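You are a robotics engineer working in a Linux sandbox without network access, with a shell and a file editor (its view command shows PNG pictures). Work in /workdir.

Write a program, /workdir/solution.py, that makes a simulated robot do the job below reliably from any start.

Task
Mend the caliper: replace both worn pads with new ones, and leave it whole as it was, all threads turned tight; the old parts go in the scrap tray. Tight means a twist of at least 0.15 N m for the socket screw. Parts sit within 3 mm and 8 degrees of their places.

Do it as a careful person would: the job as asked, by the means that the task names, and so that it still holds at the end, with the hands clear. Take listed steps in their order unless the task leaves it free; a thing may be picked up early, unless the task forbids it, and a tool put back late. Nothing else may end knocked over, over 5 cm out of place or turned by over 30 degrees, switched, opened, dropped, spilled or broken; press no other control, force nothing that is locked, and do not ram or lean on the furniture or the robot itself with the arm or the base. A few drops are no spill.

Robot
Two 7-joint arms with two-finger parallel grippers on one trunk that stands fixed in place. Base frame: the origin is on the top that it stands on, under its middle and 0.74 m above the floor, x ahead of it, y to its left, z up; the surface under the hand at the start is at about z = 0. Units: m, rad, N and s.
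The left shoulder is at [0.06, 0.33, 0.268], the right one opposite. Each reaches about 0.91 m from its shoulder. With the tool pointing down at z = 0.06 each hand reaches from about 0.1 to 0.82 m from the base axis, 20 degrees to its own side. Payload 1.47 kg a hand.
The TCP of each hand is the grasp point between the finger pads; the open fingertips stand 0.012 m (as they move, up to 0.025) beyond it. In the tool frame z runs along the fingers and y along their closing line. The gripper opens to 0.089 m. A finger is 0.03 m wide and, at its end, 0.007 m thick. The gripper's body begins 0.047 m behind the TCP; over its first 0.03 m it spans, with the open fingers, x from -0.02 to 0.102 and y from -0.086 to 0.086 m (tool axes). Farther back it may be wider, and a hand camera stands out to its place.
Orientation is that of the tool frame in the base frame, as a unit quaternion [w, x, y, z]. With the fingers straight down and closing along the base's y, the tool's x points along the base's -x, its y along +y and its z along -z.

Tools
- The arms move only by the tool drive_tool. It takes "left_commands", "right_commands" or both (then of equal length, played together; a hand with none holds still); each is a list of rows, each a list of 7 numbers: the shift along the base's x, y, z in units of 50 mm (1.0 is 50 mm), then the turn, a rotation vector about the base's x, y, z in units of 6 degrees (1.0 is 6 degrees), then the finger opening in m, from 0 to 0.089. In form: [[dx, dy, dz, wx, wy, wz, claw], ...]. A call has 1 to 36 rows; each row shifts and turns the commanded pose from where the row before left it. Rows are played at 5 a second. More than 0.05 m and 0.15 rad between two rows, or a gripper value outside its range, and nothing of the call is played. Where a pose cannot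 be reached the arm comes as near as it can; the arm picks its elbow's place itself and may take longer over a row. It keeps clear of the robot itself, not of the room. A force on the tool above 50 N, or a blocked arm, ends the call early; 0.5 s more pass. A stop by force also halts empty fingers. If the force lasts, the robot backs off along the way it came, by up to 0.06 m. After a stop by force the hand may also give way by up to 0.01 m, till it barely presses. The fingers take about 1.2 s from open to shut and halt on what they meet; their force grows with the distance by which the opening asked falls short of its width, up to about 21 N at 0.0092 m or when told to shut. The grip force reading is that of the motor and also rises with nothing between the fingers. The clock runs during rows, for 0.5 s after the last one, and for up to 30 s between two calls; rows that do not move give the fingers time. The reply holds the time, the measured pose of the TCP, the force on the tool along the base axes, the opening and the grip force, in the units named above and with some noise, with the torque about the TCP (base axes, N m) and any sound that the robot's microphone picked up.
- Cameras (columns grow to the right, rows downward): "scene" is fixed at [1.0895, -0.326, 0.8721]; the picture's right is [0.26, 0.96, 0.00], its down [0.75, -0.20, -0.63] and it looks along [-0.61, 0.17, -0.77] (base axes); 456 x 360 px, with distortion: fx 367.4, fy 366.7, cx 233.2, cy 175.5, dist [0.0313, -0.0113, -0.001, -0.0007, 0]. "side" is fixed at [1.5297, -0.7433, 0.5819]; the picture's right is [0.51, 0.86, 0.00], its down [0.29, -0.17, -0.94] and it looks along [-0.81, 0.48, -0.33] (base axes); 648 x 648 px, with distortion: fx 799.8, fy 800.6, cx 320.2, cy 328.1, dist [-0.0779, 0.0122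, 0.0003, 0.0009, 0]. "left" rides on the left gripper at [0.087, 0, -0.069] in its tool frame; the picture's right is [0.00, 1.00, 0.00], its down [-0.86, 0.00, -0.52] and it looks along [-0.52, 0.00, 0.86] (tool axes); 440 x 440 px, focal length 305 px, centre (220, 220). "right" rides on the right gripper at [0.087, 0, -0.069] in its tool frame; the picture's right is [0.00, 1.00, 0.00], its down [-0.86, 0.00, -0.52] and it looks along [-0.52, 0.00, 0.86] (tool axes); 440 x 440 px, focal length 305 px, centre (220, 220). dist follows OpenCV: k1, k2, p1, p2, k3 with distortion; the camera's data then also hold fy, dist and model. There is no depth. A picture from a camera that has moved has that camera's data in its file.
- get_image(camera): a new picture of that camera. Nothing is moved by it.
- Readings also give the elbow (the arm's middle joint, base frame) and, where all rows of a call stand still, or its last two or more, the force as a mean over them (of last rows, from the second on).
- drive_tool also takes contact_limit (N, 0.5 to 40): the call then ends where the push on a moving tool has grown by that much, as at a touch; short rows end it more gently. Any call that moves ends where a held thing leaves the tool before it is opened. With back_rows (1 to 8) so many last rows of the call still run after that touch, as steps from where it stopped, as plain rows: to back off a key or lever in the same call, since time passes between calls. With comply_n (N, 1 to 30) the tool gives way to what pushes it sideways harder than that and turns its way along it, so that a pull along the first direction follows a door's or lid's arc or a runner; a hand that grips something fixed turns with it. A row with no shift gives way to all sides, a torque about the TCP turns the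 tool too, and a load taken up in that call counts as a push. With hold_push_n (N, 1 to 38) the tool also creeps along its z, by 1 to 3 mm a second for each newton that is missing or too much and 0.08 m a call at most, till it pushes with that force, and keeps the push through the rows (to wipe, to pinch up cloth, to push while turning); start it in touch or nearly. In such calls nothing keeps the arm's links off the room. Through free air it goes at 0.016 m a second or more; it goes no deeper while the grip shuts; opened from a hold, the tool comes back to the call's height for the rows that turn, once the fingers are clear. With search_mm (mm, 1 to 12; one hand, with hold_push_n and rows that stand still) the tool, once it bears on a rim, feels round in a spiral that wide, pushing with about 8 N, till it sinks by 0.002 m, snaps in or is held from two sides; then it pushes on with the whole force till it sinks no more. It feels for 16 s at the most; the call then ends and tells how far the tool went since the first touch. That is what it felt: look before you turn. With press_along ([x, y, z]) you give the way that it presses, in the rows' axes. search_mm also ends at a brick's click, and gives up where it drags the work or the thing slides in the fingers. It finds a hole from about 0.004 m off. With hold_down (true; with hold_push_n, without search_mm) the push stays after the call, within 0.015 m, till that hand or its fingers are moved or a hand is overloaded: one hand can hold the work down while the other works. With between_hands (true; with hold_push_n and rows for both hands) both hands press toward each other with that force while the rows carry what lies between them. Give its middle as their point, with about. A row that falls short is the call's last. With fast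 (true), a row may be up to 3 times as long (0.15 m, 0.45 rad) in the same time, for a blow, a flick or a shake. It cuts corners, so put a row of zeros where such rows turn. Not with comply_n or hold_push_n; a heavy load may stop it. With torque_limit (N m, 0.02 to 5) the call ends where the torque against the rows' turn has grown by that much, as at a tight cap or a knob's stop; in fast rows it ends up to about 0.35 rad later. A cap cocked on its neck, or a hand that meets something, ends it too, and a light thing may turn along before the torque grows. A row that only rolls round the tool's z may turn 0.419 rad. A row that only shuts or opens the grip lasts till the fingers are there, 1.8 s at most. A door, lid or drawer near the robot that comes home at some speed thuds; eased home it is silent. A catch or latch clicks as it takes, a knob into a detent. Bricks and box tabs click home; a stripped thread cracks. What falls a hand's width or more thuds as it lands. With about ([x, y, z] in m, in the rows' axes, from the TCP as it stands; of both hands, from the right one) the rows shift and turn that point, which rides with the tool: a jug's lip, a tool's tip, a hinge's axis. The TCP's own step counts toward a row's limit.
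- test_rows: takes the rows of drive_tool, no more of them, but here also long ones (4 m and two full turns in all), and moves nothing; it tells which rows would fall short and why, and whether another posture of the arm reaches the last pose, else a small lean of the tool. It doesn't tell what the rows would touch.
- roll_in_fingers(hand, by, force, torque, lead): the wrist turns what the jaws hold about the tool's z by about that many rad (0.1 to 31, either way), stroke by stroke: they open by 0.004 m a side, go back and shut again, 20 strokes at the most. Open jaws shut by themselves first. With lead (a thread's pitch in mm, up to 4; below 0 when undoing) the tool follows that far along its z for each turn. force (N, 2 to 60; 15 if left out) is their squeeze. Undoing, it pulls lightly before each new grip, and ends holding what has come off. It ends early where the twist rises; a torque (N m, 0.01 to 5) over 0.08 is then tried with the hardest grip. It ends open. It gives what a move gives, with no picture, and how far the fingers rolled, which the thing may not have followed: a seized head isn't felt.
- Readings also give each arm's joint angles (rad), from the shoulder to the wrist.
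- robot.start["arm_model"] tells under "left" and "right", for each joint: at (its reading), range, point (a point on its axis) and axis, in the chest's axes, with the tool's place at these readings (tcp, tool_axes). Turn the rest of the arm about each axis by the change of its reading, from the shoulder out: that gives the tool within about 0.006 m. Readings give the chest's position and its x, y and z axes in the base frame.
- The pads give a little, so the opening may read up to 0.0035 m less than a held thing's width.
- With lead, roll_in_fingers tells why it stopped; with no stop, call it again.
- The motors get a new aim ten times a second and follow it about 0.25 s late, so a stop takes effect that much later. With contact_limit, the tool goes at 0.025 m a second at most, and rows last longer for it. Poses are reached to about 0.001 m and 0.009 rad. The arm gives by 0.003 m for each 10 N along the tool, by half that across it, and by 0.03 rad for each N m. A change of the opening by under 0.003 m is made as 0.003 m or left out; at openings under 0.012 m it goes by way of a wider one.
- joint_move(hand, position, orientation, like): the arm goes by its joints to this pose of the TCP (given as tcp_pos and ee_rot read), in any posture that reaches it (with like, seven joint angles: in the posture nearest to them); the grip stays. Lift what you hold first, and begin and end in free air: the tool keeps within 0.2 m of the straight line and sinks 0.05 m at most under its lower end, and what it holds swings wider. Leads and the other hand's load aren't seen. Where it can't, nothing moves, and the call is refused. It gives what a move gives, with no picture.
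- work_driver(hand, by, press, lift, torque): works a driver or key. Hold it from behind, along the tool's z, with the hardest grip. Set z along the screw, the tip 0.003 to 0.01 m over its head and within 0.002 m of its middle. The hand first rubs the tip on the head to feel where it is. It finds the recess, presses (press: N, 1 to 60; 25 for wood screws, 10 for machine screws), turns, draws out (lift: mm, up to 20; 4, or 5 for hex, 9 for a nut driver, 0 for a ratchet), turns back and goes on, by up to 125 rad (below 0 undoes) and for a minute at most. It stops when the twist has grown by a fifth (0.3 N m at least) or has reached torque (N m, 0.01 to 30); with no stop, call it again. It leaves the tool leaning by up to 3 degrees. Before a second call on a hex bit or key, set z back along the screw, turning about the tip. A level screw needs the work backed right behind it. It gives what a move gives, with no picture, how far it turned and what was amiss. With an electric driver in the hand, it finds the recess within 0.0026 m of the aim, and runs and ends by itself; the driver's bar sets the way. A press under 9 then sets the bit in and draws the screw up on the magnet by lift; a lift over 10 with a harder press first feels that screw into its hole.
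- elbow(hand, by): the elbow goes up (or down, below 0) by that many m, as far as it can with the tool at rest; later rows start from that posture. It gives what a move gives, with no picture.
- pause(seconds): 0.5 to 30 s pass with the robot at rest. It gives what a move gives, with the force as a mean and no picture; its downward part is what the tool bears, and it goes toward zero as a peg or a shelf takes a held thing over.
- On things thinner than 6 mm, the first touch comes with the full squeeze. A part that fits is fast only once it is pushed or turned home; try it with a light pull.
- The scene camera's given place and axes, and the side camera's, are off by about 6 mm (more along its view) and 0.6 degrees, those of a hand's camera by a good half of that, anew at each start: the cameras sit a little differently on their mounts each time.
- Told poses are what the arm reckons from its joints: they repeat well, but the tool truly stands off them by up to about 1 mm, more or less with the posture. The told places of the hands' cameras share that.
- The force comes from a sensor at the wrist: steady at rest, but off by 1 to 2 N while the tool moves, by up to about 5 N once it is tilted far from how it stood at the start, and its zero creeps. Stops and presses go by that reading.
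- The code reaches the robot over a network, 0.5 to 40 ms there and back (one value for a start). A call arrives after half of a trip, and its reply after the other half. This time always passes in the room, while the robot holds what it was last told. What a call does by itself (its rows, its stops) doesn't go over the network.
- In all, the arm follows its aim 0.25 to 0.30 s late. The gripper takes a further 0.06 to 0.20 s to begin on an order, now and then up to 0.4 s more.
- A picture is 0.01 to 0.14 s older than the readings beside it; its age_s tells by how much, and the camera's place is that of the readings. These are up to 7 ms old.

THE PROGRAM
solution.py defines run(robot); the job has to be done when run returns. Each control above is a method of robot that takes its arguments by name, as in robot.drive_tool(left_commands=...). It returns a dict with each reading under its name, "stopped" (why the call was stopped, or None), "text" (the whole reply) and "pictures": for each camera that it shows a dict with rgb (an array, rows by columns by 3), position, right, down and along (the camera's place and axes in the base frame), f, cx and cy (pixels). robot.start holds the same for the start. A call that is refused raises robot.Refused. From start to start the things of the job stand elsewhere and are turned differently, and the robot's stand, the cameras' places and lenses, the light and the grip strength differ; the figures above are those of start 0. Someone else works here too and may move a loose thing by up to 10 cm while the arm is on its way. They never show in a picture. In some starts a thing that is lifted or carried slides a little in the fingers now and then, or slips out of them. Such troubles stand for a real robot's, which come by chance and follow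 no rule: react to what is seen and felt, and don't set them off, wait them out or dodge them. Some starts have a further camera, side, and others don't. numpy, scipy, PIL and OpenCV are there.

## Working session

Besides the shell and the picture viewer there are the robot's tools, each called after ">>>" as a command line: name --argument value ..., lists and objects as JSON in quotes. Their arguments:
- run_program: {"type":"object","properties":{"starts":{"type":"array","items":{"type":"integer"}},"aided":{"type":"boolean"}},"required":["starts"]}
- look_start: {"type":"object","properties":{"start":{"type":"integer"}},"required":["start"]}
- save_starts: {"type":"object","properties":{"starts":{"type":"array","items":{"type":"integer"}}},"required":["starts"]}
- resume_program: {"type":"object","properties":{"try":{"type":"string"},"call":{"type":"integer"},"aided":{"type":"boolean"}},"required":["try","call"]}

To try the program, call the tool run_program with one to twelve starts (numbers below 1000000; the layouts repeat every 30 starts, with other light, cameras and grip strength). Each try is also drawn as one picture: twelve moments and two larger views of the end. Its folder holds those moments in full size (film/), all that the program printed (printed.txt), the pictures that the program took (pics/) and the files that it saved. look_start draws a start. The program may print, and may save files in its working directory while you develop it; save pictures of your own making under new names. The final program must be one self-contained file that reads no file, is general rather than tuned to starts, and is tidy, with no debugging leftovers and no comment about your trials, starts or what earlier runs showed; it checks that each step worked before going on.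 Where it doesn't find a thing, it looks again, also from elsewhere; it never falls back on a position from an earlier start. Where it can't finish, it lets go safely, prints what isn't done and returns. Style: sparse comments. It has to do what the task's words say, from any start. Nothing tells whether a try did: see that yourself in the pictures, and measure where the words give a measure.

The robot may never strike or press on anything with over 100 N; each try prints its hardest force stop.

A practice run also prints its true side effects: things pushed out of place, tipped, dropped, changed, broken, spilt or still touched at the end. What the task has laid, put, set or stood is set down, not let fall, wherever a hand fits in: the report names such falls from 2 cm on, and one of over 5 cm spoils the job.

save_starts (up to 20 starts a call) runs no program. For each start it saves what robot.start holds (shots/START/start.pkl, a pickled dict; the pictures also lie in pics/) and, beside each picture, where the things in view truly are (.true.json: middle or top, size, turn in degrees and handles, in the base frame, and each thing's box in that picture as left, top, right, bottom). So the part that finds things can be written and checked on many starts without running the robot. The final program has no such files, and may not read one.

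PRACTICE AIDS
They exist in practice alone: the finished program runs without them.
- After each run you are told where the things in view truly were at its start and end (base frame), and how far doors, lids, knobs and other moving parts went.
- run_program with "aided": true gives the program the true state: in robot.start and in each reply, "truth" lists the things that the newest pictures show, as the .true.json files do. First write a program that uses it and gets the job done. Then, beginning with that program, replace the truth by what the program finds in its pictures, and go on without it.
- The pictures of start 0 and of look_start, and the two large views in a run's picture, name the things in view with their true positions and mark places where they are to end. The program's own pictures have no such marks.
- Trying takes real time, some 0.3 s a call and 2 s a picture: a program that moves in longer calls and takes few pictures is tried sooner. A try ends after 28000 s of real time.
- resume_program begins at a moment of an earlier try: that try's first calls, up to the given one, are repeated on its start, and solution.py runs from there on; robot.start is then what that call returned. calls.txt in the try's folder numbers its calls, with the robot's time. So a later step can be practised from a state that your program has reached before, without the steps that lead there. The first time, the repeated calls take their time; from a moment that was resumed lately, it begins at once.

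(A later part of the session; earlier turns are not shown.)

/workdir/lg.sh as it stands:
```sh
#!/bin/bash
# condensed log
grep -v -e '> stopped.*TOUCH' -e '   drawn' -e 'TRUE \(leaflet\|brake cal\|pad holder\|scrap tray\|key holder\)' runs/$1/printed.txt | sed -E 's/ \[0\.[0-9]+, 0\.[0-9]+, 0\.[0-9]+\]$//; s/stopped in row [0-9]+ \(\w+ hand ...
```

```bash
cd /workdir && ls && wc -l src/*.py && ./lg.sh 026_start111 220 | tail -120
```

```text
P0.pkl
base0.py
base1.py
build.py
dev.py
devtail.py
e1.py
e2.py
e3.py
e4.py
e5.py
e6.py
e_tmp.py
ed.py
g1.py
g2.py
g3.py
g4.py
g5.py
g6.py
geo.py
lg.sh
lib.py
m1.txt
m2.txt
mk.sh
mock.py
mont.py
p1.py
p10.py
p11.py
p12.py
p13.py
p2.py
p3.py
p4.py
p5.py
p6.py
p7.py
p8.py
p9.py
pic.py
pics
runs
shots
solution.py
src
src_v1
src_v2
start0
summ.py
t1.py
t10.py
t11.py
t12.py
t13.py
t14.py
t15.py
t16.py
t17.py
t18.py
t19.py
t2.py
t20.py
t21.py
t22.py
t3.py
t4.py
t5.py
t6.py
t7.py
t8.py
t9.py
v
  118 src/10_head.py
  164 src/20_shapes.py
  242 src/30_vision.py
  176 src/40_arm.py
  271 src/50_bench.py
  262 src/60_handling.py
  210 src/65_keeping.py
  190 src/70_screws.py
  112 src/80_job.py
 1745 total
[667 1017s] missed Tch 0.0439 [-0.3 -0.2 -9.6 -1.4 -1.5 3.3] [0.8 0.5 0.6]
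[670 1020s] take spring 1 0.035 [-0. -0.44 -0.9 ] [0.2828 0.1844 0.0004]
[672 1023s] locate spring 1 0.5455 [ -0.3 0.2 0.2 0.2 -0.2 -31.9]
[672 1023s] searched spring 1 0.5455 [ -0.3 0.2 0.2 0.2 -0.3 -34.7]
[675 1027s] searched spring 1 0.7356 [ -0.4 -0.9 -0.1 0.1 -0.3 -37.4]
[678 1031s] locate spring 1 0.3571 [-0.2 0.8 0.1 -0. 0. 2.8]
[678 1031s] searched spring 1 0.5 [ 0.4 1.2 0.2 0.1 0. -23.6]
[681 1035s] searched spring 1 0.8621 [ 0.4 0.9 0. 0.1 -0.3 43. ]
[686 1043s] missed Tch 0.0439 [ 0.5 0.2 -9.2 8. 1. 0.3] [0.7 0.5 0.9]
[689 1046s] TROUBLE the spring 1 could not be gripped
[697 1058s] spot spring 1 [(0.0, 0.0), (0.89, 0.56), (1.26, 0.76), (0.74, 0.47), (0.58, 0.47), (0.75, 0.38)]
[703 1067s] spot spring 1 [(0.0, 0.0), (0.71, 0.37), (1.3, 0.72), (0.56, 0.29), (0.05, 0.0)]
[703 1067s] hunt spring 1 1.3026 0.7208 None [0.4809 0.3828 0.0067] [[0.68, -0.73, -0.0], [-0.0, -0.0, 1.0], [-0.73, -0.68, -0.0]]
[703 1067s] take spring 1 0.035 [ 0. -0.44 -0.9 ] [0.4828 0.3644 0.0004]
[706 1073s] locate spring 1 0.4462 [-0.2 0.1 0. 0.4 -0.4 19.4]
[706 1073s] searched spring 1 0.4923 [ 0.8 0.1 0.1 0.2 -0.3 -24.6]
[709 1077s] searched spring 1 0.7126 [ 0.9 -0.2 0. -0.2 -0. -2.1]
[712 1081s] locate spring 1 0.5 [-0.3 0.4 0.1 0. -0.3 -8.2]
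[712 1081s] searched spring 1 0.4643 [ -0.2 0.2 0.1 0.2 -0.1 -37.9]
[715 1085s] searched spring 1 0.7701 [ 0.6 -0.5 -0. 0.1 -0.1 -50.1]
[718 1091s] missed Tch 0.0439 [-0.1 0.2 -5.4 1.9 -2.4 0.3] [0.4 0.5 0.8]
[721 1094s] take spring 1 0.035 [ 0. -0.44 -0.9 ] [0.2828 0.1844 0.0004]
[723 1096s] TRUE socket screw [0.349, 0.265, 0.014] 65.0
[723 1096s] locate spring 1 0.5152 [-0.8 0.9 0.2 0.2 -0.2 28.2]
[723 1096s] searched spring 1 0.4848 [-0.9 1.1 0.2 0.2 -0.2 28.5]
[726 1100s] searched spring 1 0.7931 [-0.4 -0. -0. 0.1 -0.2 0.3]
[729 1104s] locate spring 1 0.4643 [-0.2 1.4 0.1 0.3 -0.1 8. ]
[729 1104s] searched spring 1 0.4464 [-0.3 1.4 0.1 0.3 -0.1 7.9]
[732 1109s] searched spring 1 0.7816 [-0.5 0.4 -0. 0. -0.2 20.6]
[735 1115s] missed Tch 0.0439 [ 0.1 -0. -7.2 0.6 -4.7 4.7] [0.6 0.7 0.8]
[738 1118s] take spring 1 0.035 [ 0. -0.44 -0.9 ] [0.3028 0.2044 0.0004]
[740 1120s] TRUE socket screw [0.35, 0.265, 0.014] 65.0
[740 1120s] locate spring 1 0.5 [ 0.4 0.7 0.2 0. -0. 5.4]
[740 1120s] searched spring 1 0.4848 [-0.4 0.6 0. 0.4 -0.3 47.4]
[743 1124s] searched spring 1 0.8736 [ 0.2 0.1 0. 0.1 -0.3 48.3]
[746 1128s] locate spring 1 0.375 [-0.8 0.3 0.1 0. -0.1 -4.7]
[746 1128s] searched spring 1 0.3036 [ 0. 0.8 0.1 0.1 -0.1 -40.4]
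[749 1132s] searched spring 1 0.7126 [ -0.3 -0.7 -0.1 0.1 -0.3 -42.6]
[752 1138s] missed Tch 0.0439 [ 0.6 -0.2 -8.7 -0.9 -1.7 2.9] [0. 0.9 0.7]
[755 1141s] take spring 1 0.035 [ 0. -0.44 -0.9 ] [0.3228 0.1844 0.0004]
[757 1143s] locate spring 1 0.5455 [-0.5 1. -0. 0.4 -0.5 39.7]
[757 1143s] searched spring 1 0.5455 [ 0.2 1.3 0.2 0.3 -0.4 2.6]
[760 1147s] searched spring 1 0.8621 [ 0.2 0.8 0. 0.1 -0.2 38.5]
[763 1151s] locate spring 1 0.3684 [ -0. 0.5 0.1 0.1 -0.1 -39.3]
[763 1151s] searched spring 1 0.386 [ -0. 0.5 0.1 0.1 -0.2 -38.2]
[766 1155s] searched spring 1 0.7241 [ 0.5 -0.4 -0.1 0. -0.1 -63.9]
[769 1161s] missed Tch 0.0439 [ 0.1 -0.6 -4. 6.4 -6.9 0.7] [0.6 0.5 0.5]
[772 1164s] take spring 1 0.035 [ 0. -0.44 -0.9 ] [0.3028 0.2044 0.0004]
[774 1167s] TRUE retaining bar [0.405, 0.278, 0.01] -74.0
[774 1167s] TRUE socket screw [0.349, 0.264, 0.014] 65.0
[774 1167s] TRUE socket screw [0.461, 0.295, 0.014] 96.0
[774 1167s] locate spring 1 0.5303 [-0.3 0.8 0.2 0.1 -0.1 20.4]
[774 1167s] searched spring 1 0.4545 [-1.3 0.7 0.1 0.3 -0.4 74. ]
[777 1170s] searched spring 1 0.6667 [-0.6 0.1 -0. -0. -0.1 8.1]
[780 1174s] locate spring 1 0.375 [ -0.2 -0.1 0.1 0. -0.1 -28.4]
[780 1174s] searched spring 1 0.3929 [ -0.4 -0.1 0.1 0. -0.1 -20.4]
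[783 1179s] searched spring 1 0.7586 [-0.1 -0.3 -0. 0.1 -0.3 13.2]
[786 1185s] missed Tch 0.0439 [-0.5 -0.4 -7.1 -2.3 -1.2 0.7] [0.4 0.5 0.6]
[789 1188s] TROUBLE the spring 1 could not be gripped
[793 1194s] TRUE socket screw [0.349, 0.263, 0.014] 65.0
[797 1200s] spot spring 1 [(0.0, 0.0), (0.81, 0.5), (1.2, 0.7), (0.69, 0.43), (0.81, 0.58), (0.79, 0.43)]
[803 1209s] spot spring 1 [(0.0, 0.0), (0.71, 0.39), (1.3, 0.69), (0.59, 0.31), (0.05, 0.0)]
[803 1209s] hunt spring 1 1.3045 0.6919 None [0.4818 0.3833 0.0068] [[0.67, -0.75, 0.0], [-0.0, -0.0, 1.0], [-0.75, -0.67, -0.0]]
[803 1209s] take spring 1 0.035 [ 0. -0.44 -0.9 ] [0.3228 0.1844 0.0004]
[806 1215s] locate spring 1 0.5692 [-0.2 0.1 0.2 0.2 -0.2 -2.8]
[808 1216s] locate spring 1 0.4821 [ 0.1 0.2 0.2 0.2 -0.1 -14. ]
[808 1216s] searched spring 1 0.4821 [ 0.1 0.1 0.2 0.1 -0.1 -16.8]
[811 1221s] searched spring 1 0.7011 [ -0.3 -1.1 -0. -0.1 -0.1 -12.6]
[814 1227s] missed Tch 0.0436 [-0.1 -0.8 -5.3 4.6 -0. -0.1] [0.4 0.4 0.6]
[817 1229s] take spring 1 0.035 [ 0. -0.44 -0.9 ] [0.3028 0.2044 0.0004]
[819 1232s] TRUE retaining bar [0.405, 0.277, 0.01] -74.0
[819 1232s] TRUE socket screw [0.349, 0.262, 0.014] 65.0
[819 1232s] TRUE socket screw [0.461, 0.294, 0.014] 96.0
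[819 1232s] locate spring 1 0.5152 [ 0.4 0.8 0.1 0.4 -0.5 4.6]
[819 1232s] searched spring 1 0.4848 [ 0. -0.1 0.1 0.2 -0.3 -42.3]
[822 1236s] searched spring 1 0.7471 [-0.3 -0.6 -0.1 0.1 -0.2 10. ]
[825 1240s] locate spring 1 0.4464 [-0.5 0.4 0. 0. 0. -9.7]
[825 1240s] searched spring 1 0.5893 [ 0.8 1.9 0.1 0.3 -0.2 -10.1]
[827 1243s] missed Tch 0.0436 [ 0.1 -0.2 -3.6 -3.4 -3.5 -1. ] [0.5 0.5 0.4]
[830 1246s] take spring 1 0.035 [ 0. -0.44 -0.9 ] [0.3028 0.2044 0.0004]
[832 1248s] locate spring 1 0.5077 [-0.3 -0.4 0.2 0.3 -0.3 2.5]
[832 1248s] searched spring 1 0.5231 [-0.4 -0.3 0.2 0.3 -0.3 2.7]
[835 1252s] searched spring 1 0.7701 [-0.6 -1.3 -0.1 -0. -0.2 3.8]
[838 1256s] locate spring 1 0.4464 [ -0.2 -0.3 0.1 -0. 0.1 -34.1]
[838 1256s] searched spring 1 0.4286 [ 0. -0.2 0.1 -0. 0. -43.2]
[841 1260s] searched spring 1 0.8161 [ 0.2 0.6 0. 0.1 -0.3 45.5]
[846 1268s] missed Tch 0.0436 [ 0.2 -0.4 -9.2 2.7 0.1 -0.2] [-0.1 1. 2.7]
[849 1270s] take spring 1 0.035 [ 0. -0.44 -0.9 ] [0.2828 0.1844 0.0004]
[851 1273s] locate spring 1 0.5692 [ -0.1 0.5 0.2 0.2 -0.2 -38.1]
[853 1274s] locate spring 1 0.4727 [ 0.1 0.3 0.2 0.2 -0.1 -16.4]
[853 1274s] searched spring 1 0.4727 [ 0.1 0.3 0.2 0.2 -0.1 -15.8]
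[856 1278s] searched spring 1 0.9195 [ 0.2 -0.3 0. 0.1 -0.3 40.8]
[860 1285s] missed Tch 0.0436 [ 0.2 0.1 -9.6 -2.1 -1.3 -1.2] [0.3 0.7 0.7]
[863 1287s] take spring 1 0.035 [ 0. -0.44 -0.9 ] [0.2828 0.1844 0.0004]
[865 1290s] locate spring 1 0.5303 [ -0.1 0.1 0.1 0.2 -0.2 -43.2]
[865 1290s] searched spring 1 0.5606 [ -0.1 0.1 0.2 0.2 -0.2 -43.3]
[867 1291s] locate spring 1 0.5357 [ 0.1 0.3 0.2 0.2 -0.1 -20.9]
[867 1291s] searched spring 1 0.5179 [ 0.1 0.3 0.2 0.2 -0.1 -20.7]
[870 1295s] searched spring 1 0.7701 [-0. -1. -0.1 0.1 -0.3 4.3]
[873 1301s] missed Tch 0.0436 [-0.1 -0.6 -5.1 11.5 -1. -1.3] [0.3 0.5 0.4]
[876 1304s] TROUBLE the spring 1 could not be gripped
Traceback (most recent call last):
 File "solution.py", line 1805, in dev_run
 trace('=====', k, name); _LAST['step'] = k; job.attempt(step); save_state(job, k + 1)
 ~~~~~~~~~~~^^^^^^
 File "solution.py", line 1714, in attempt
 self.recover()
 ~~~~~~~~~~~~^^
 File "solution.py", line 1441, in recover
 self.take(part, lambda: sum(self.homes(part).values(), self.stops(part) + swings), self.pinches(part))
 ~~~~~~~~~^^^^^^^^^^^^^^^^^^^^^^^^^^^^^^^^^^^^^^^^^^^^^^^^^^^^^^^^^^^^^^^^^^^^^^^^^^^^^^^^^^^^^^^^^^^^^
 File "solution.py", line 1118, in take
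 self.lose(part, 'could not be gripped')
 ~~~~~~~~~^^^^^^^^^^^^^^^^^^^^^^^^^^^^^^
 File "solution.py", line 843, in lose
 raise Trouble(f'the {part.name} {reason}')
<run_path>.Trouble: the spring 1 could not be gripped

[877 1304s] TRUE retaining bar [0.405, 0.276, 0.01] -74.0
[877 1304s] TRUE socket screw [0.349, 0.262, 0.014] 66.0
```

```bash
cd /workdir && cat src/10_head.py src/20_shapes.py src/30_vision.py
```

```text
"""Replaces both brake pads of a caliper: screws, bar, springs and pads out, then all back in."""
import copy
import itertools
from collections import namedtuple
from contextlib import suppress
from functools import cache, cached_property, partial

import cv2
import numpy as np
from scipy.optimize import least_squares
from scipy.spatial.transform import Rotation

X, Y, Z = np.eye(3)
MM = 0.001
rad = np.radians
norm = np.linalg.norm


# ---------------------------------------------------------------- poses

def turn(vector):
    return cv2.Rodrigues(np.asarray(vector, float))[0]


def turn_of(R):
    return Rotation.from_matrix(R[:3, :3]).as_rotvec()


def pose(p=(0, 0, 0), R=None):
    T = np.eye(4)
    T[:3, 3] = p
    if R is not None:
        T[:3, :3] = R
    return T


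def spin(vector):
    return pose(R=turn(vector))


def flat(x, y, yaw, z=0.0):
    return pose((x, y, z), turn(Z * yaw))


def inv(T):
    return pose(-T[:3, :3].T @ T[:3, 3], T[:3, :3].T)


def at(T, points):
    return np.asarray(points, float) @ T[:3, :3].T + T[:3, 3]


def yaw_of(T):
    return np.arctan2(T[1, 0], T[0, 0])


def wrap(angle):
    return (angle + np.pi) % (2 * np.pi) - np.pi


def nudged(T, twist):
    """T shifted by twist[:3] and turned by twist[3:] about its own origin, in the outer axes."""
    return pose(T[:3, 3] + twist[:3], turn(twist[3:]) @ T[:3, :3])


def gap_between(A, B):
    return np.r_[B[:3, 3] - A[:3, 3], turn_of(B[:3, :3] @ A[:3, :3].T)]


def raised(T, height):
    return pose(Z * height) @ T


def upright(T):
    return T[2, 2] > np.cos(rad(12))


DOWN = np.diag([-1.0, 1.0, -1.0, 1.0])
CORNERS = np.array(list(itertools.product((-1, 1), repeat=3)))


def box(x0, x1, y0, y1, z0, z1):
    """A box from its bounds in mm, as (pose of its middle, half sizes)."""
    lo, hi = np.array([x0, y0, z0]) * MM, np.array([x1, y1, z1]) * MM
    return pose((lo + hi) / 2), np.abs(hi - lo) / 2


def placed(T, boxes):
    return [(T @ B, half) for B, half in boxes]


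def grown(boxes, margin):
    return [(B, half + margin) for B, half in boxes]


def in_boxes(boxes, points):
    """The points in each box's own frame (box, axis, point), and the boxes' half sizes."""
    frames, halves = (np.array(column) for column in zip(*boxes))
    back = frames[:, :3, :3].transpose(0, 2, 1)
    return back @ np.transpose(points) - back @ frames[:, :3, 3:], halves[..., None]


def clearance(balls, boxes):
    """The least gap between any of the balls (x, y, z, radius) and any of the boxes."""
    points, halves = in_boxes(boxes, balls[:, :3])
    d = np.abs(points) - halves
    return (norm(np.maximum(d, 0), axis=1) + np.minimum(d.max(1), 0) - balls[:, 3]).min()


def hidden(eye, points, boxes):
    """Which points lie behind one of the boxes, seen from eye."""
    local, halves = in_boxes(boxes, np.vstack([eye, points]))
    eye, rays = local[..., :1], local[..., 1:] - local[..., :1] + 1e-12
    halves = np.maximum(halves - 0.6 * MM, 0.1 * MM)
    a, b = (-halves - eye) / rays, (halves - eye) / rays
    near, far = np.minimum(a, b).max(1), np.maximum(a, b).min(1)
    return ((near < far) & (near < 1) & (far > 0)).any(0)


# ---------------------------------------------------------------- shapes (mm)

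def line(a, b, count, aside=0.0):
    """Points on a straight edge, each with the edge's direction and how far aside it shows, from wherever it is seen."""
    a, b = np.array(a, float), np.array(b, float)
    along = (b - a) / norm(b - a)
    return np.c_[np.linspace(a + 1.2 * along, b - 1.2 * along, count), np.tile(np.r_[along, aside], (count, 1))]


def rod(bottom, top, radius, count):
    return np.vstack([line((0, 0, bottom), (0, 0, top), count, aside) for aside in (-radius, radius)])


def outline(corners, counts):
    return np.vstack([line(a, b, n) for a, b, n in zip(corners, corners[1:], counts) if n])


def frame(x, y, z, nx, ny):
    return outline([(-x, -y, z), (x, -y, z), (x, y, z), (-x, y, z), (-x, -y, z)], (nx, ny, nx, ny))


def ring(x, y, z, radius, count=16):
    c, s = np.cos(np.arange(count) * 2 * np.pi / count), np.sin(np.arange(count) * 2 * np.pi / count)
    return np.c_[x + radius * c, y + radius * s, z + 0 * c, -s, c, 0 * c, 0 * c]


def mirrored(axes, *edges):
    edges = np.vstack(edges)
    for axis in axes:
        edges = np.vstack([edges, edges * (1 - 2 * (np.arange(7) % 3 == 'xy'.index(axis)))])
    return edges


def twinned(axes, *blocks):
    blocks = list(blocks)
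    for k in (2 * 'xy'.index(axis) for axis in axes):
        blocks += [b[:k] + (-b[k + 1], -b[k]) + b[k + 2:] for b in blocks if b[k] != -b[k + 1]]
    return blocks


# bounds of hue (degrees), saturation and brightness against the bench's
TINTS = {
    'red': ((-8, 10), (0.42, 2), (0.15, 9)),
    'orange': ((13, 26), (0.55, 2), (0.5, 9)),
    'yellow': ((38, 56), (0.45, 2), (0.6, 9)),
    'wood': ((25, 37), (0.3, 0.65), (0.3, 9)),
    'brown': ((11, 25), (0.42, 0.75), (0.15, 1.05)),
    'blue': ((212, 240), (0.35, 2), (0.12, 9)),
    'slate': ((195, 235), (0.08, 0.4), (0.15, 0.8)),
    'black': ((-99, 399), (-1, 0.3), (-1, 0.62)),
    'white': ((-99, 399), (-1, 0.14), (1.1, 9)),
}
TINT = {name: k for k, name in enumerate(TINTS)}


class Shape:
    """Boxes for clearance and hiding, sharp edges for fitting and coloured dots for searching."""

    def __init__(self, blocks, edges, pitch=8.0):
        self.boxes = [box(*b[:6]) for b in blocks]
        self.edges = np.vstack(edges) * [MM, MM, MM, 1, 1, 1, MM]
        self.corners = np.vstack([at(B, CORNERS * half) for B, half in self.boxes])
        self.middle = (self.corners.min(0) + self.corners.max(0)) / 2
        dots = [np.zeros((0, 4))]
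        for b in (b for b in blocks if len(b) > 6):
            lo, hi = np.array(b[0:6:2], float), np.array(b[1:6:2], float)
            counts = np.maximum(np.round((hi - lo) / pitch), 1).astype(int)
            grid = [l + (h - l) * (np.arange(n) + 0.5) / n for l, h, n in zip(lo, hi, counts)]
            for axis, bound in itertools.product(range(3), (lo, hi)):
                face = grid[:axis] + [[bound[axis]]] + grid[axis + 1:]
                dots.append(list(itertools.product(*face, [TINT[b[6]]])))
        dots = np.vstack(dots)
        self.dots, self.tints = dots[:, :3] * MM, dots[:, 3].astype(int)

    def joined(self, other, T):
        """This shape with another one standing at T in it."""
        both = copy.copy(self)
        both.boxes = self.boxes + placed(T, other.boxes)
        moved = np.c_[at(T, other.edges[:, :3]), other.edges[:, 3:6] @ T[:3, :3].T, other.edges[:, 6]]
        both.edges = np.vstack([self.edges, moved])
        both.dots, both.tints = np.vstack([self.dots, at(T, other.dots)]), np.r_[self.tints, other.tints]
        return both

    def lying(self, angle):
        """The pose in which it rests with its middle over the origin, tipped about its x by that many degrees."""
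        T = spin(X * rad(angle)) @ pose(-self.middle)
        return raised(T, -at(T, self.corners)[:, 2].min())


def pad_shape(tint, lining):
    """Origin under the middle of the back plate; the lining faces +y."""
    plate = outline([(0, 2.5, 68), (15, 2.5, 68), (15, 2.5, 52), (52, 2.5, 52), (52, 2.5, 0), (0, 2.5, 0)],
                    (5, 4, 10, 12, 10))
    return Shape(
        [(-52, 52, -2.5, 2.5, 0, 52, tint), (-15, 15, -2.5, 2.5, 52, 68, tint), (-42, 42, 2.5, lining, 3, 49)],
        [mirrored('xy', plate),
         mirrored('x', outline([(1, lining, 49), (42.2, lining, 49), (42.2, lining, 3), (1, lining, 3)], (8, 6, 4)))], 5.0)


# x runs along the pads and y along the bar; the origin is on the bench
CALIPER = Shape(
    twinned('xy', (-127, 127, -80, 80, 0, 6, 'slate'), (-96, 96, -58, 58, 6, 36, 'slate'),
            (-81, 81, 30, 49, 30, 84.5, 'red'), (55, 81, -30, 30, 30, 84.5, 'red'),
            (20, 52, 49, 68, 42, 74, 'red'), (-17, 17, 45, 76, 45, 108.8, 'red'),
            (14, 17, 45, 76, 108.8, 114.6), (-17, 17, 73, 76, 108.8, 114.6),
            (43.2, 54.6, -20.3, 20.3, 40, 85.3), (-43, 43, -9, 9, 30, 72), (66, 76, 33, 43, 84, 100)),
    [mirrored('x', outline([(43.2, -20.3, 85.3), (54.6, -20.3, 85.3), (54.6, 20.3, 85.3), (43.2, 20.3, 85.3),
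                            (43.2, -20.3, 85.3)], (5, 14, 5, 14)), line((81.7, -36, 84.1), (81.7, 36, 84.1), 16)),
     mirrored('xy', line((20, 49.5, 84.1), (68, 49.5, 84.1), 10), line((17, 46, 114.6), (17, 74, 114.6), 10)),
     mirrored('y', line((-50, 29.7, 85.1), (50, 29.7, 85.1), 20), line((-13, 76, 114.6), (13, 76, 114.6), 10),
              ring(0, 58, 108.8, 4.7))], 14.0)
BAR = Shape(
    twinned('y', (-12, 12, -71, 71, 0, 11.3, 'black'), (-12, 12, -32, 32, 11.3, 19.5, 'black'),
            (-12, 12, 32, 37, 11.3, 15.4)),
    [mirrored('xy', outline([(0, 32.1, 19.5), (12, 32.1, 19.5), (12, 0, 19.5)], (4, 10)),
              outline([(0, 42, 11.3), (12, 42, 11.3), (12, 71, 11.3), (0, 71, 11.3)], (4, 8, 4)),
              outline([(12, 0, 0), (12, 71, 0), (0, 71, 0)], (12, 4)))])
SCREW = Shape([(-4.6, 4.6, -4.6, 4.6, 0, 8), (-2.8, 2.8, -2.8, 2.8, -20, 0)],
              [ring(0, 0, 8, 6.4, 20), ring(0, 0, 0, 6.4, 12), rod(0, 8, 6.4, 3), rod(-20, 0, 3.9, 8)])
SPRING = Shape(
    twinned('x', (-17.6, 17.6, -5.2, 5.2, 16.4, 18), (16, 17.6, -5.2, 5.2, 0, 18), (17.6, 40, -6.6, 6.6, -0.4, 1.2)),
    [frame(17.6, 5.25, 18, 10, 4),
     mirrored('xy', outline([(17.6, 5.25, 18), (17.6, 5.25, 1.2), (17.6, 6.6, 1.2), (40.1, 6.6, 1.2), (40.1, 0, 1.2)],
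                            (5, 0, 7, 3)))])
WORN_PAD, NEW_PAD = pad_shape('brown', 7.5), pad_shape('blue', 13.8)
# origin at the tip; the handle lies along x
KEY = Shape(
    [(-34.5, 34.5, -5, 5, 79, 90), (-31, 31, -8.8, 8.8, 79, 90, 'yellow'), (-31, 31, -5, 5, 75, 95, 'yellow'),
     (-2.6, 2.6, -2.6, 2.6, 0, 75)],
    [frame(31.3, 5.05, 95, 18, 6), rod(1, 60, 3.25, 14),
     mirrored('y', line((-31, 9, 90.4), (31, 9, 90.4), 16), line((-31, 9, 78.7), (31, 9, 78.7), 10),
              line((-31, 5, 74.6), (31, 5, 74.6), 10)),
     mirrored('x', line((35, -5, 90.4), (35, 5, 90.4), 6), line((35, -5, 78.7), (35, 5, 78.7), 6),
              line((3, -2.3, 0), (3, 2.3, 0), 6))], 6.0)
HOLDER = Shape(
    [(-65.8, 65.8, -24.9, 24.9, 0, 35.8, 'wood')],
    [frame(65.9, 25, 35.8, 20, 10), frame(65.9, 25, 0, 12, 6),
     ring(-35, 0, 35.8, 5.1, 12), ring(11.4, 0, 35.8, 5.4, 12), ring(47.2, 0, 35.8, 5.4, 12)], 12.0)
RACK = Shape(
    twinned('xy', (-66, 66, 34.7, 48, 0, 25.8, 'wood'), (-66, 66, -14.7, 14.7, 0, 25.8, 'wood'),
            (54.3, 66, 14.7, 34.7, 0, 25.8, 'wood'), (-66, 66, -48, 48, 0, 5.8)),
    [frame(66.1, 48.1, 25.8, 20, 16), frame(66.1, 48.1, 0, 12, 10),
     mirrored('y', frame(54.3, 10, 25.8, 14, 5) + [0, 24.7, 0, 0, 0, 0, 0])], 12.0)
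TRAY = Shape(
    twinned('xy', (-85, 85, -85, 85, 0, 4, 'orange'), (-85, 85, 80, 85, 4, 30, 'orange'),
            (80, 85, -80, 80, 4, 30, 'orange')),
    [frame(85, 85, 30, 20, 20), frame(85, 85, 0, 12, 12)], 22.0)
BOARD = Shape(
    [(-210, 210, 0, 4, 0, 302), (-190, -115, 0, 0, 158, 178, 'red'), (-75, 25, 0, 0, 25, 52, 'red'),
     (72, 88, 0, 0, 25, 95, 'red'), (165, 180, 0, 0, 25, 95, 'red'), (30, 200, 0, 0, 275, 295, 'white'),
     (-200, 200, 0, 0, 132, 148, 'white'), (42, 66, 0, 0, 10, 120, 'white'), (186, 206, 0, 0, 10, 120, 'white')],
    [outline([(-210, 0, 0), (210, 0, 0), (210, 0, 302), (-210, 0, 302), (-210, 0, 0)], (30, 24, 30, 24))], 14.0)
LEAFLET = Shape([(-210, 210, -92, 96, 0, 2), (-3, 3, -20, 80, 0, 120)],
                [line((-210, -92, 0), (210, -92, 0), 2)]).joined(
    BOARD, pose((0, -0.096, 0.003), turn(X * -0.524)))

BAR_SEAT = pose((0, 0, 0.109))
SCREWS_IN_BAR = [pose((0, s * 0.058, 0.011)) for s in (-1, 1)]
SPRING_SEATS = [pose((0, s * 0.0241, 0.09)) for s in (-1, 1)]
PAD_SEATS = [flat(0, -0.0243, 0, 0.038), flat(0, 0.0243, np.pi, 0.038)]
NEW_PAD_SEATS = [T @ pose(Y * -0.4 * MM) for T in PAD_SEATS]
PADS_IN_RACK = [pose((0, s * 0.0247 - 0.00625, 0.0058), turn(X * -0.075)) for s in (-1, 1)]
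KEY_IN_HOLDER = flat(-0.035, 0, np.pi / 2, 0.006)

# ---------------------------------------------------------------- pictures

def camera_pose(picture):
    u, _, vt = np.linalg.svd(np.c_[picture['right'], picture['down'], picture['along']])
    return pose(picture['position'], u @ vt)


class View:
    """One picture with its camera's pose and the boxes of the hand that may hide things in it."""

    def __init__(self, picture, mount=np.eye(4), blinds=()):
        self.rgb = np.asarray(picture['rgb'])[..., :3]
        self.told = camera_pose(picture)
        self.camera = self.told @ mount
        self.focal = float(picture['f']), float(picture.get('fy', picture['f']))
        self.centre = float(picture['cx']) - 0.5, float(picture['cy']) - 0.5
        self.dist = [float(k) for k in picture.get('dist', (0, 0))[:2]]
        self.size = np.array(self.rgb.shape[1::-1])
        self.blinds = list(blinds)
        self.tone = cv2.GaussianBlur(np.sqrt(self.rgb.astype(np.float32) / 255 + 0.02), (0, 0), 0.7)

    def pixels(self, x, y, z):
        """Columns and rows of points given in the camera's frame."""
        z = np.maximum(z, 1e-3)
        x, y = np.clip(x / z, -1.5, 1.5), np.clip(y / z, -1.5, 1.5)
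        if any(self.dist):
            r2 = x * x + y * y
            bulge = 1 + r2 * (self.dist[0] + self.dist[1] * r2)
            x, y = x * bulge, y * bulge
        return x * self.focal[0] + self.centre[0], y * self.focal[1] + self.centre[1]

    def project(self, points, camera=None):
        return np.transpose(self.pixels(*at(inv(self.camera if camera is None else camera), points).T))

    def inside(self, uv, rim=3):
        return ((uv > rim) & (uv < self.size - 1 - rim)).all(-1)

    def read(self, maps, layers, points, shifts):
        """For each shift of the points, the values of their layers there and which of them are in the picture."""
        to_camera, (width, height) = inv(self.camera), self.size.tolist()
        u, v = self.pixels(*(np.float32(at(to_camera, points).T[:, None])
                             + np.float32(to_camera[:3, :3] @ shifts.T)[..., None]))
        inside = (u > 1) & (u < width - 2) & (v > 1) & (v < height - 2)
        cells = ((v + 0.5).astype(np.int32) + np.int32(layers * height)) * width + (u + 0.5).astype(np.int32)
        return maps.take(cells, mode='clip'), inside

    @cached_property
    def tint_maps(self):
        """For each tint, how well each pixel suits it, from 0 to 255."""
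        rgb = cv2.GaussianBlur(self.rgb.astype(np.float32), (0, 0), 0.8) + 2
        plain = (rgb.max(2) < 1.35 * rgb.min(2)) & (rgb.mean(2) > 60)
        rgb = rgb / np.median(rgb[plain] if plain.any() else rgb.reshape(-1, 3), axis=0)
        hue, *rest = cv2.split(cv2.cvtColor(rgb.astype(np.float32), cv2.COLOR_RGB2HSV))
        planes = [(hue + 60) % 360 - 60] + rest
        return np.array([np.uint8(255 * np.prod([np.clip(np.minimum(plane - lo, hi - plane) / blur + 0.5, 0, 1)
                                                 for plane, (lo, hi), blur in zip(planes, bounds, (6, 0.1, 0.15))], 0))
                         for bounds in TINTS.values()])

    @cached_property
    def edge_maps(self):
        """For eight directions, the distance in eighths of a pixel to an edge that runs across it."""
        gx, gy = (cv2.Sobel(self.tone, -1, *d, scale=1 / 8) for d in ((1, 0), (0, 1)))
        xx, xy, yy = (gx * gx).sum(2), (gx * gy).sum(2), (gy * gy).sum(2)
        strength, angle = np.sqrt(xx + yy), 0.5 * np.arctan2(2 * xy, xx - yy)
        v, u = np.indices(strength.shape, np.float32)
        sides = [cv2.remap(strength, u + s * np.cos(angle), v + s * np.sin(angle), cv2.INTER_LINEAR) for s in (-1, 1)]
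        crest = (strength >= np.maximum(*sides)) & (strength > 0.014)
        edges = [crest & (np.abs(np.cos(angle - k * np.pi / 8)) > np.cos(0.3)) for k in range(8)]
        return np.array([np.uint8(np.minimum(cv2.distanceTransform(np.uint8(~edge), cv2.DIST_L2, 3), 31) * 8 + 0.5)
                         for edge in edges])

    def without(self, boxes):
        """This view with all clues wiped out where the boxes show."""
        mask, view = np.zeros(self.rgb.shape[:2], np.uint8), copy.copy(self)
        for B, half in boxes:
            cv2.fillConvexPoly(mask, cv2.convexHull(np.int32(self.project(at(B, CORNERS * half)))), 255)
        view.tint_maps, view.edge_maps = self.tint_maps & ~mask, self.edge_maps | mask
        return view

    def edges_of(self, shape, T, others):
        """The shape's edge points that show, with their pixels and the normals there."""
        points, ways = at(T, shape.edges[:, :3]), shape.edges[:, 3:6] @ T[:3, :3].T
        sides = np.cross(ways, points - self.camera[:3, 3])
        points = points + sides * shape.edges[:, 6:] / (norm(sides, axis=1, keepdims=True) + 1e-9)
        shows = ~hidden(self.camera[:3, 3], points, placed(T, shape.boxes) + others + self.blinds)
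        uv = self.project(points[shows])
        along = self.project(points[shows] + ways[shows] * MM) - uv
        normals = along[:, ::-1] * [-1, 1] / (norm(along, axis=1, keepdims=True) + 1e-9)
        return points[shows], uv, normals

    def edge_offsets(self, uv, normals, radius):
        """How far along each normal the likeliest edge lies, and a weight for it."""
        steps = np.arange(-radius - 1, radius + 1.01, 0.25)
        probe = (uv[:, None] + normals[:, None] * steps[:, None]).astype(np.float32)
        tone = cv2.remap(self.tone, probe[..., 0], probe[..., 1], cv2.INTER_CUBIC)
        rise, steps = norm(tone[:, 4:] - tone[:, :-4], axis=2), steps[3:-3]
        before, mid, after = rise[:, :-2], rise[:, 1:-1], rise[:, 2:]
        merit = (mid >= before) * (mid > after) * np.minimum(mid, 0.12) * np.exp(-0.85 * (steps / radius) ** 2)
        best = np.arange(len(uv)), merit.argmax(1)
        fine = 0.125 * (before - after)[best] / np.minimum((before - 2 * mid + after)[best], -1e-9)
        found = (merit[best] > 0) & (mid[best] > 0.015) & self.inside(uv)
        return steps[best[1]] + np.clip(fine, -0.25, 0.25), found * np.minimum(mid[best] / 0.06, 1)


def grid(a, b, span, step):
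    """Shifts on a square lattice in the plane of the directions a and b."""
    ticks = np.arange(-round(span / step), round(span / step) + 1) * step
    return (ticks[:, None, None] * a + ticks[:, None] * b).reshape(-1, 3)


def thinned(count, most):
    return np.linspace(0, count - 1, min(count, most)).astype(int)


def scan(shape, poses, shifts, views, others=(), blur=2 * MM):
    """The best of the poses, each tried with each shift, by edges and colours; with its score from 0 to 1."""
    best, middle = (-1, poses[0]), poses[0][:3, 3]
    views = [view for view in views if view.inside(view.project(middle), -250)]
    for T in poses:
        total, count = np.zeros((2, 2, len(shifts)))
        for view in views:
            points, _, normals = view.edges_of(shape, T, list(others))
            layers = np.round(np.arctan2(normals[:, 1], normals[:, 0]) / (np.pi / 8)).astype(int) % 8
            reach = np.clip(blur * view.focal[0] / norm(middle - view.camera[:3, 3]), 1, 8)
            clues = [(view.edge_maps, layers, points, np.exp(-0.5 * (np.arange(256) / 8 / reach) ** 2))]
            if len(shape.dots):
                dots = at(T, shape.dots)
                shows = ~hidden(view.camera[:3, 3], dots, placed(T, shape.boxes) + list(others) + view.blinds)
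                clues.append((view.tint_maps, shape.tints[shows], dots[shows], np.arange(256) / 255))
            for k, (maps, layers, points, worth) in enumerate(clues):
                some = thinned(len(points), 120)
                values, inside = view.read(maps, layers[some], points[some], shifts)
                total[k] += (np.float32(worth).take(values) * inside).sum(1)
                count[k] += inside.sum(1)
        scores = (total / (count + 12))[:2 if len(shape.dots) else 1].mean(0)
        if scores.max() > best[0]:
            best = scores.max(), pose(T[:3, 3] + shifts[scores.argmax()], T[:3, :3])
    return best


def refine(shape, T, views, spread, others=(), axes=None, radii=(4, 3, 2.5, 2, 1.5, 1.5)):
    """Fits the edges. The pose may move by about spread (3 shifts, 3 turns) in the frame axes.

    Gives the pose and the share of the edge points that lie on an edge."""
    axes = flat(*T[:2, 3], yaw_of(T), T[2, 3]) if axes is None else axes
    start, twist, share = T, np.zeros(6), 0.0
    for radius in radii:
        A, b, hits = [np.diag(1 / np.asarray(spread))], [-twist / spread], []
        for view in views:
            points, uv, normals = view.edges_of(shape, T, list(others))
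            if not view.inside(uv).any():
                continue
            offsets, weights = view.edge_offsets(uv, normals, radius)
            hits += list(((np.abs(offsets) < 0.9) & (weights > 0.3))[view.inside(uv)])
            ways = [np.tile(w, (len(uv), 1)) for w in axes[:3, :3].T]
            ways += [np.cross(w, points - axes[:3, 3]) for w in ways]
            slopes = np.array([((view.project(points + w * 1e-5) - uv) * normals).sum(1) / 1e-5 for w in ways]).T
            weights = np.sqrt(weights / (1 + (offsets / (0.35 * radius)) ** 2)) / 0.7
            A.append(slopes * weights[:, None])
            b.append(offsets * weights)
        twist = twist + np.linalg.lstsq(np.vstack(A), np.concatenate(b), rcond=None)[0]
        T = axes @ nudged(np.eye(4), twist) @ inv(axes) @ start
        share = sum(hits) / (len(hits) + 5)
    return T, share


def spread_of(x, y, z, rx, ry, rz):
    """A spread from mm and degrees."""
    return np.r_[np.array([x, y, z]) * MM, rad([rx, ry, rz])]


STANDING = spread_of(5, 5, 0.4, 0.15, 0.15, 4)


def yawed(T, angles):
    return [nudged(T, np.r_[0, 0, 0, 0, 0, a]) for a in rad(angles)]


def search(shape, poses, views, span, others=()):
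    """Finds a thing that stands on the bench within span of one of the poses."""
    _, T = scan(shape, poses, grid(X, Y, span, 6 * MM), views, others, 4 * MM)
    return scan(shape, yawed(T, np.arange(-8, 9, 2)), grid(X, Y, 7.5 * MM, 1.5 * MM), views, others, 1.2 * MM)


def sight(shape, T, view, spread, others):
    """Fits a shape near the pose T. Gives the pose and the share of its edges that match."""
    _, found = scan(shape, yawed(T, np.degrees(spread[5]) * np.array([0, -1, -0.5, 0.5, 1])),
                    grid(X, Y, 2 * spread[0], spread[0] / 3), [view], others, spread[0] / 3)
    kept, moved = (refine(shape, start, [view], spread, others, radii=(3, 2.5, 2, 1.5, 1.5)) for start in (T, found))
    return moved if moved[1] > kept[1] + 0.05 else kept


def climb(shape, T, views, others):
    """Fits a shape that may lie any way, from a rough pose. Gives the pose and the share of its edges that match."""
    cube = np.array(list(itertools.product(range(-2, 3), repeat=3)))
    for step in np.array([4, 4, 3, 3, 2, 2, 1.5, 1]) * MM:
        middle = pose(at(T, shape.middle))
        turns = [middle @ spin(way * step * 55) @ inv(middle) @ T for way in np.vstack([0 * X, X, Y, Z, -X, -Y, -Z])]
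        _, T = scan(shape, turns, cube * step, views, others, step * 0.8)
    return refine(shape, T, views, spread_of(2, 2, 2, 3, 3, 3), others, pose(at(T, shape.middle)))


def likely_spots(views, tint, height, width, centre, radius):
    """The places on the bench, within radius of centre, where most of a colour shows at that height."""
    x, y = np.meshgrid(*(np.arange(-radius, radius, 0.01) + c for c in centre[:2]))
    total, seen = np.zeros(x.shape), np.full(x.shape, 0.5)
    for view in views:
        values, inside = view.read(view.tint_maps, TINT[tint], np.c_[x.flat, y.flat, 0 * x.ravel()], Z[None] * height)
        total, seen = total + (values * inside).reshape(x.shape), seen + inside.reshape(x.shape)
    heat, spots = cv2.GaussianBlur(total / seen, (0, 0), width / 0.03), []
    heat[np.hypot(x - centre[0], y - centre[1]) > radius] = -1
    for _ in range(5):
        k = heat.argmax()
        spots.append((x.flat[k], y.flat[k]))
        heat[np.hypot(x - x.flat[k], y - y.flat[k]) < max(0.6 * width, 0.05)] = -1
    return spots


def mount_from(shape, T, views):
    """The hand camera's true pose against its told one, and the pose of the shape, from several views."""
    points = shape.edges[::4, :3]
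    targets = []
    for view in views:
        _, own = search(shape, yawed(T, (-10, 0, 10)), [view], 24 * MM)
        own, share = refine(shape, own, [view], spread_of(4, 4, 6, 1, 1, 2), axes=own @ pose(Z * 0.1),
                            radii=(5, 4, 3, 3, 2, 2, 1.5, 1.5))
        if share > 0.5:
            targets.append((view, view.project(at(own, points))))
    if len(targets) < 3:
        return None
    spread = np.r_[spread_of(4, 4, 5, 0.6, 0.6, 0.6), spread_of(30, 30, 0.3, 0.05, 0.05, 20)]

    def misses(x):
        mount, stand = nudged(np.eye(4), (x * spread)[:6]), nudged(T, (x * spread)[6:])
        return np.concatenate([x] + [0.2 * (view.project(at(stand, points), view.told @ mount) - uv).ravel()
                                     for view, uv in targets])

    x = least_squares(misses, np.zeros(12), loss='soft_l1').x
    if np.sqrt(np.mean(misses(x)[12:] ** 2)) / 0.2 > 1.2:
        return None
    return nudged(np.eye(4), (x * spread)[:6]), nudged(T, (x * spread)[6:])
```

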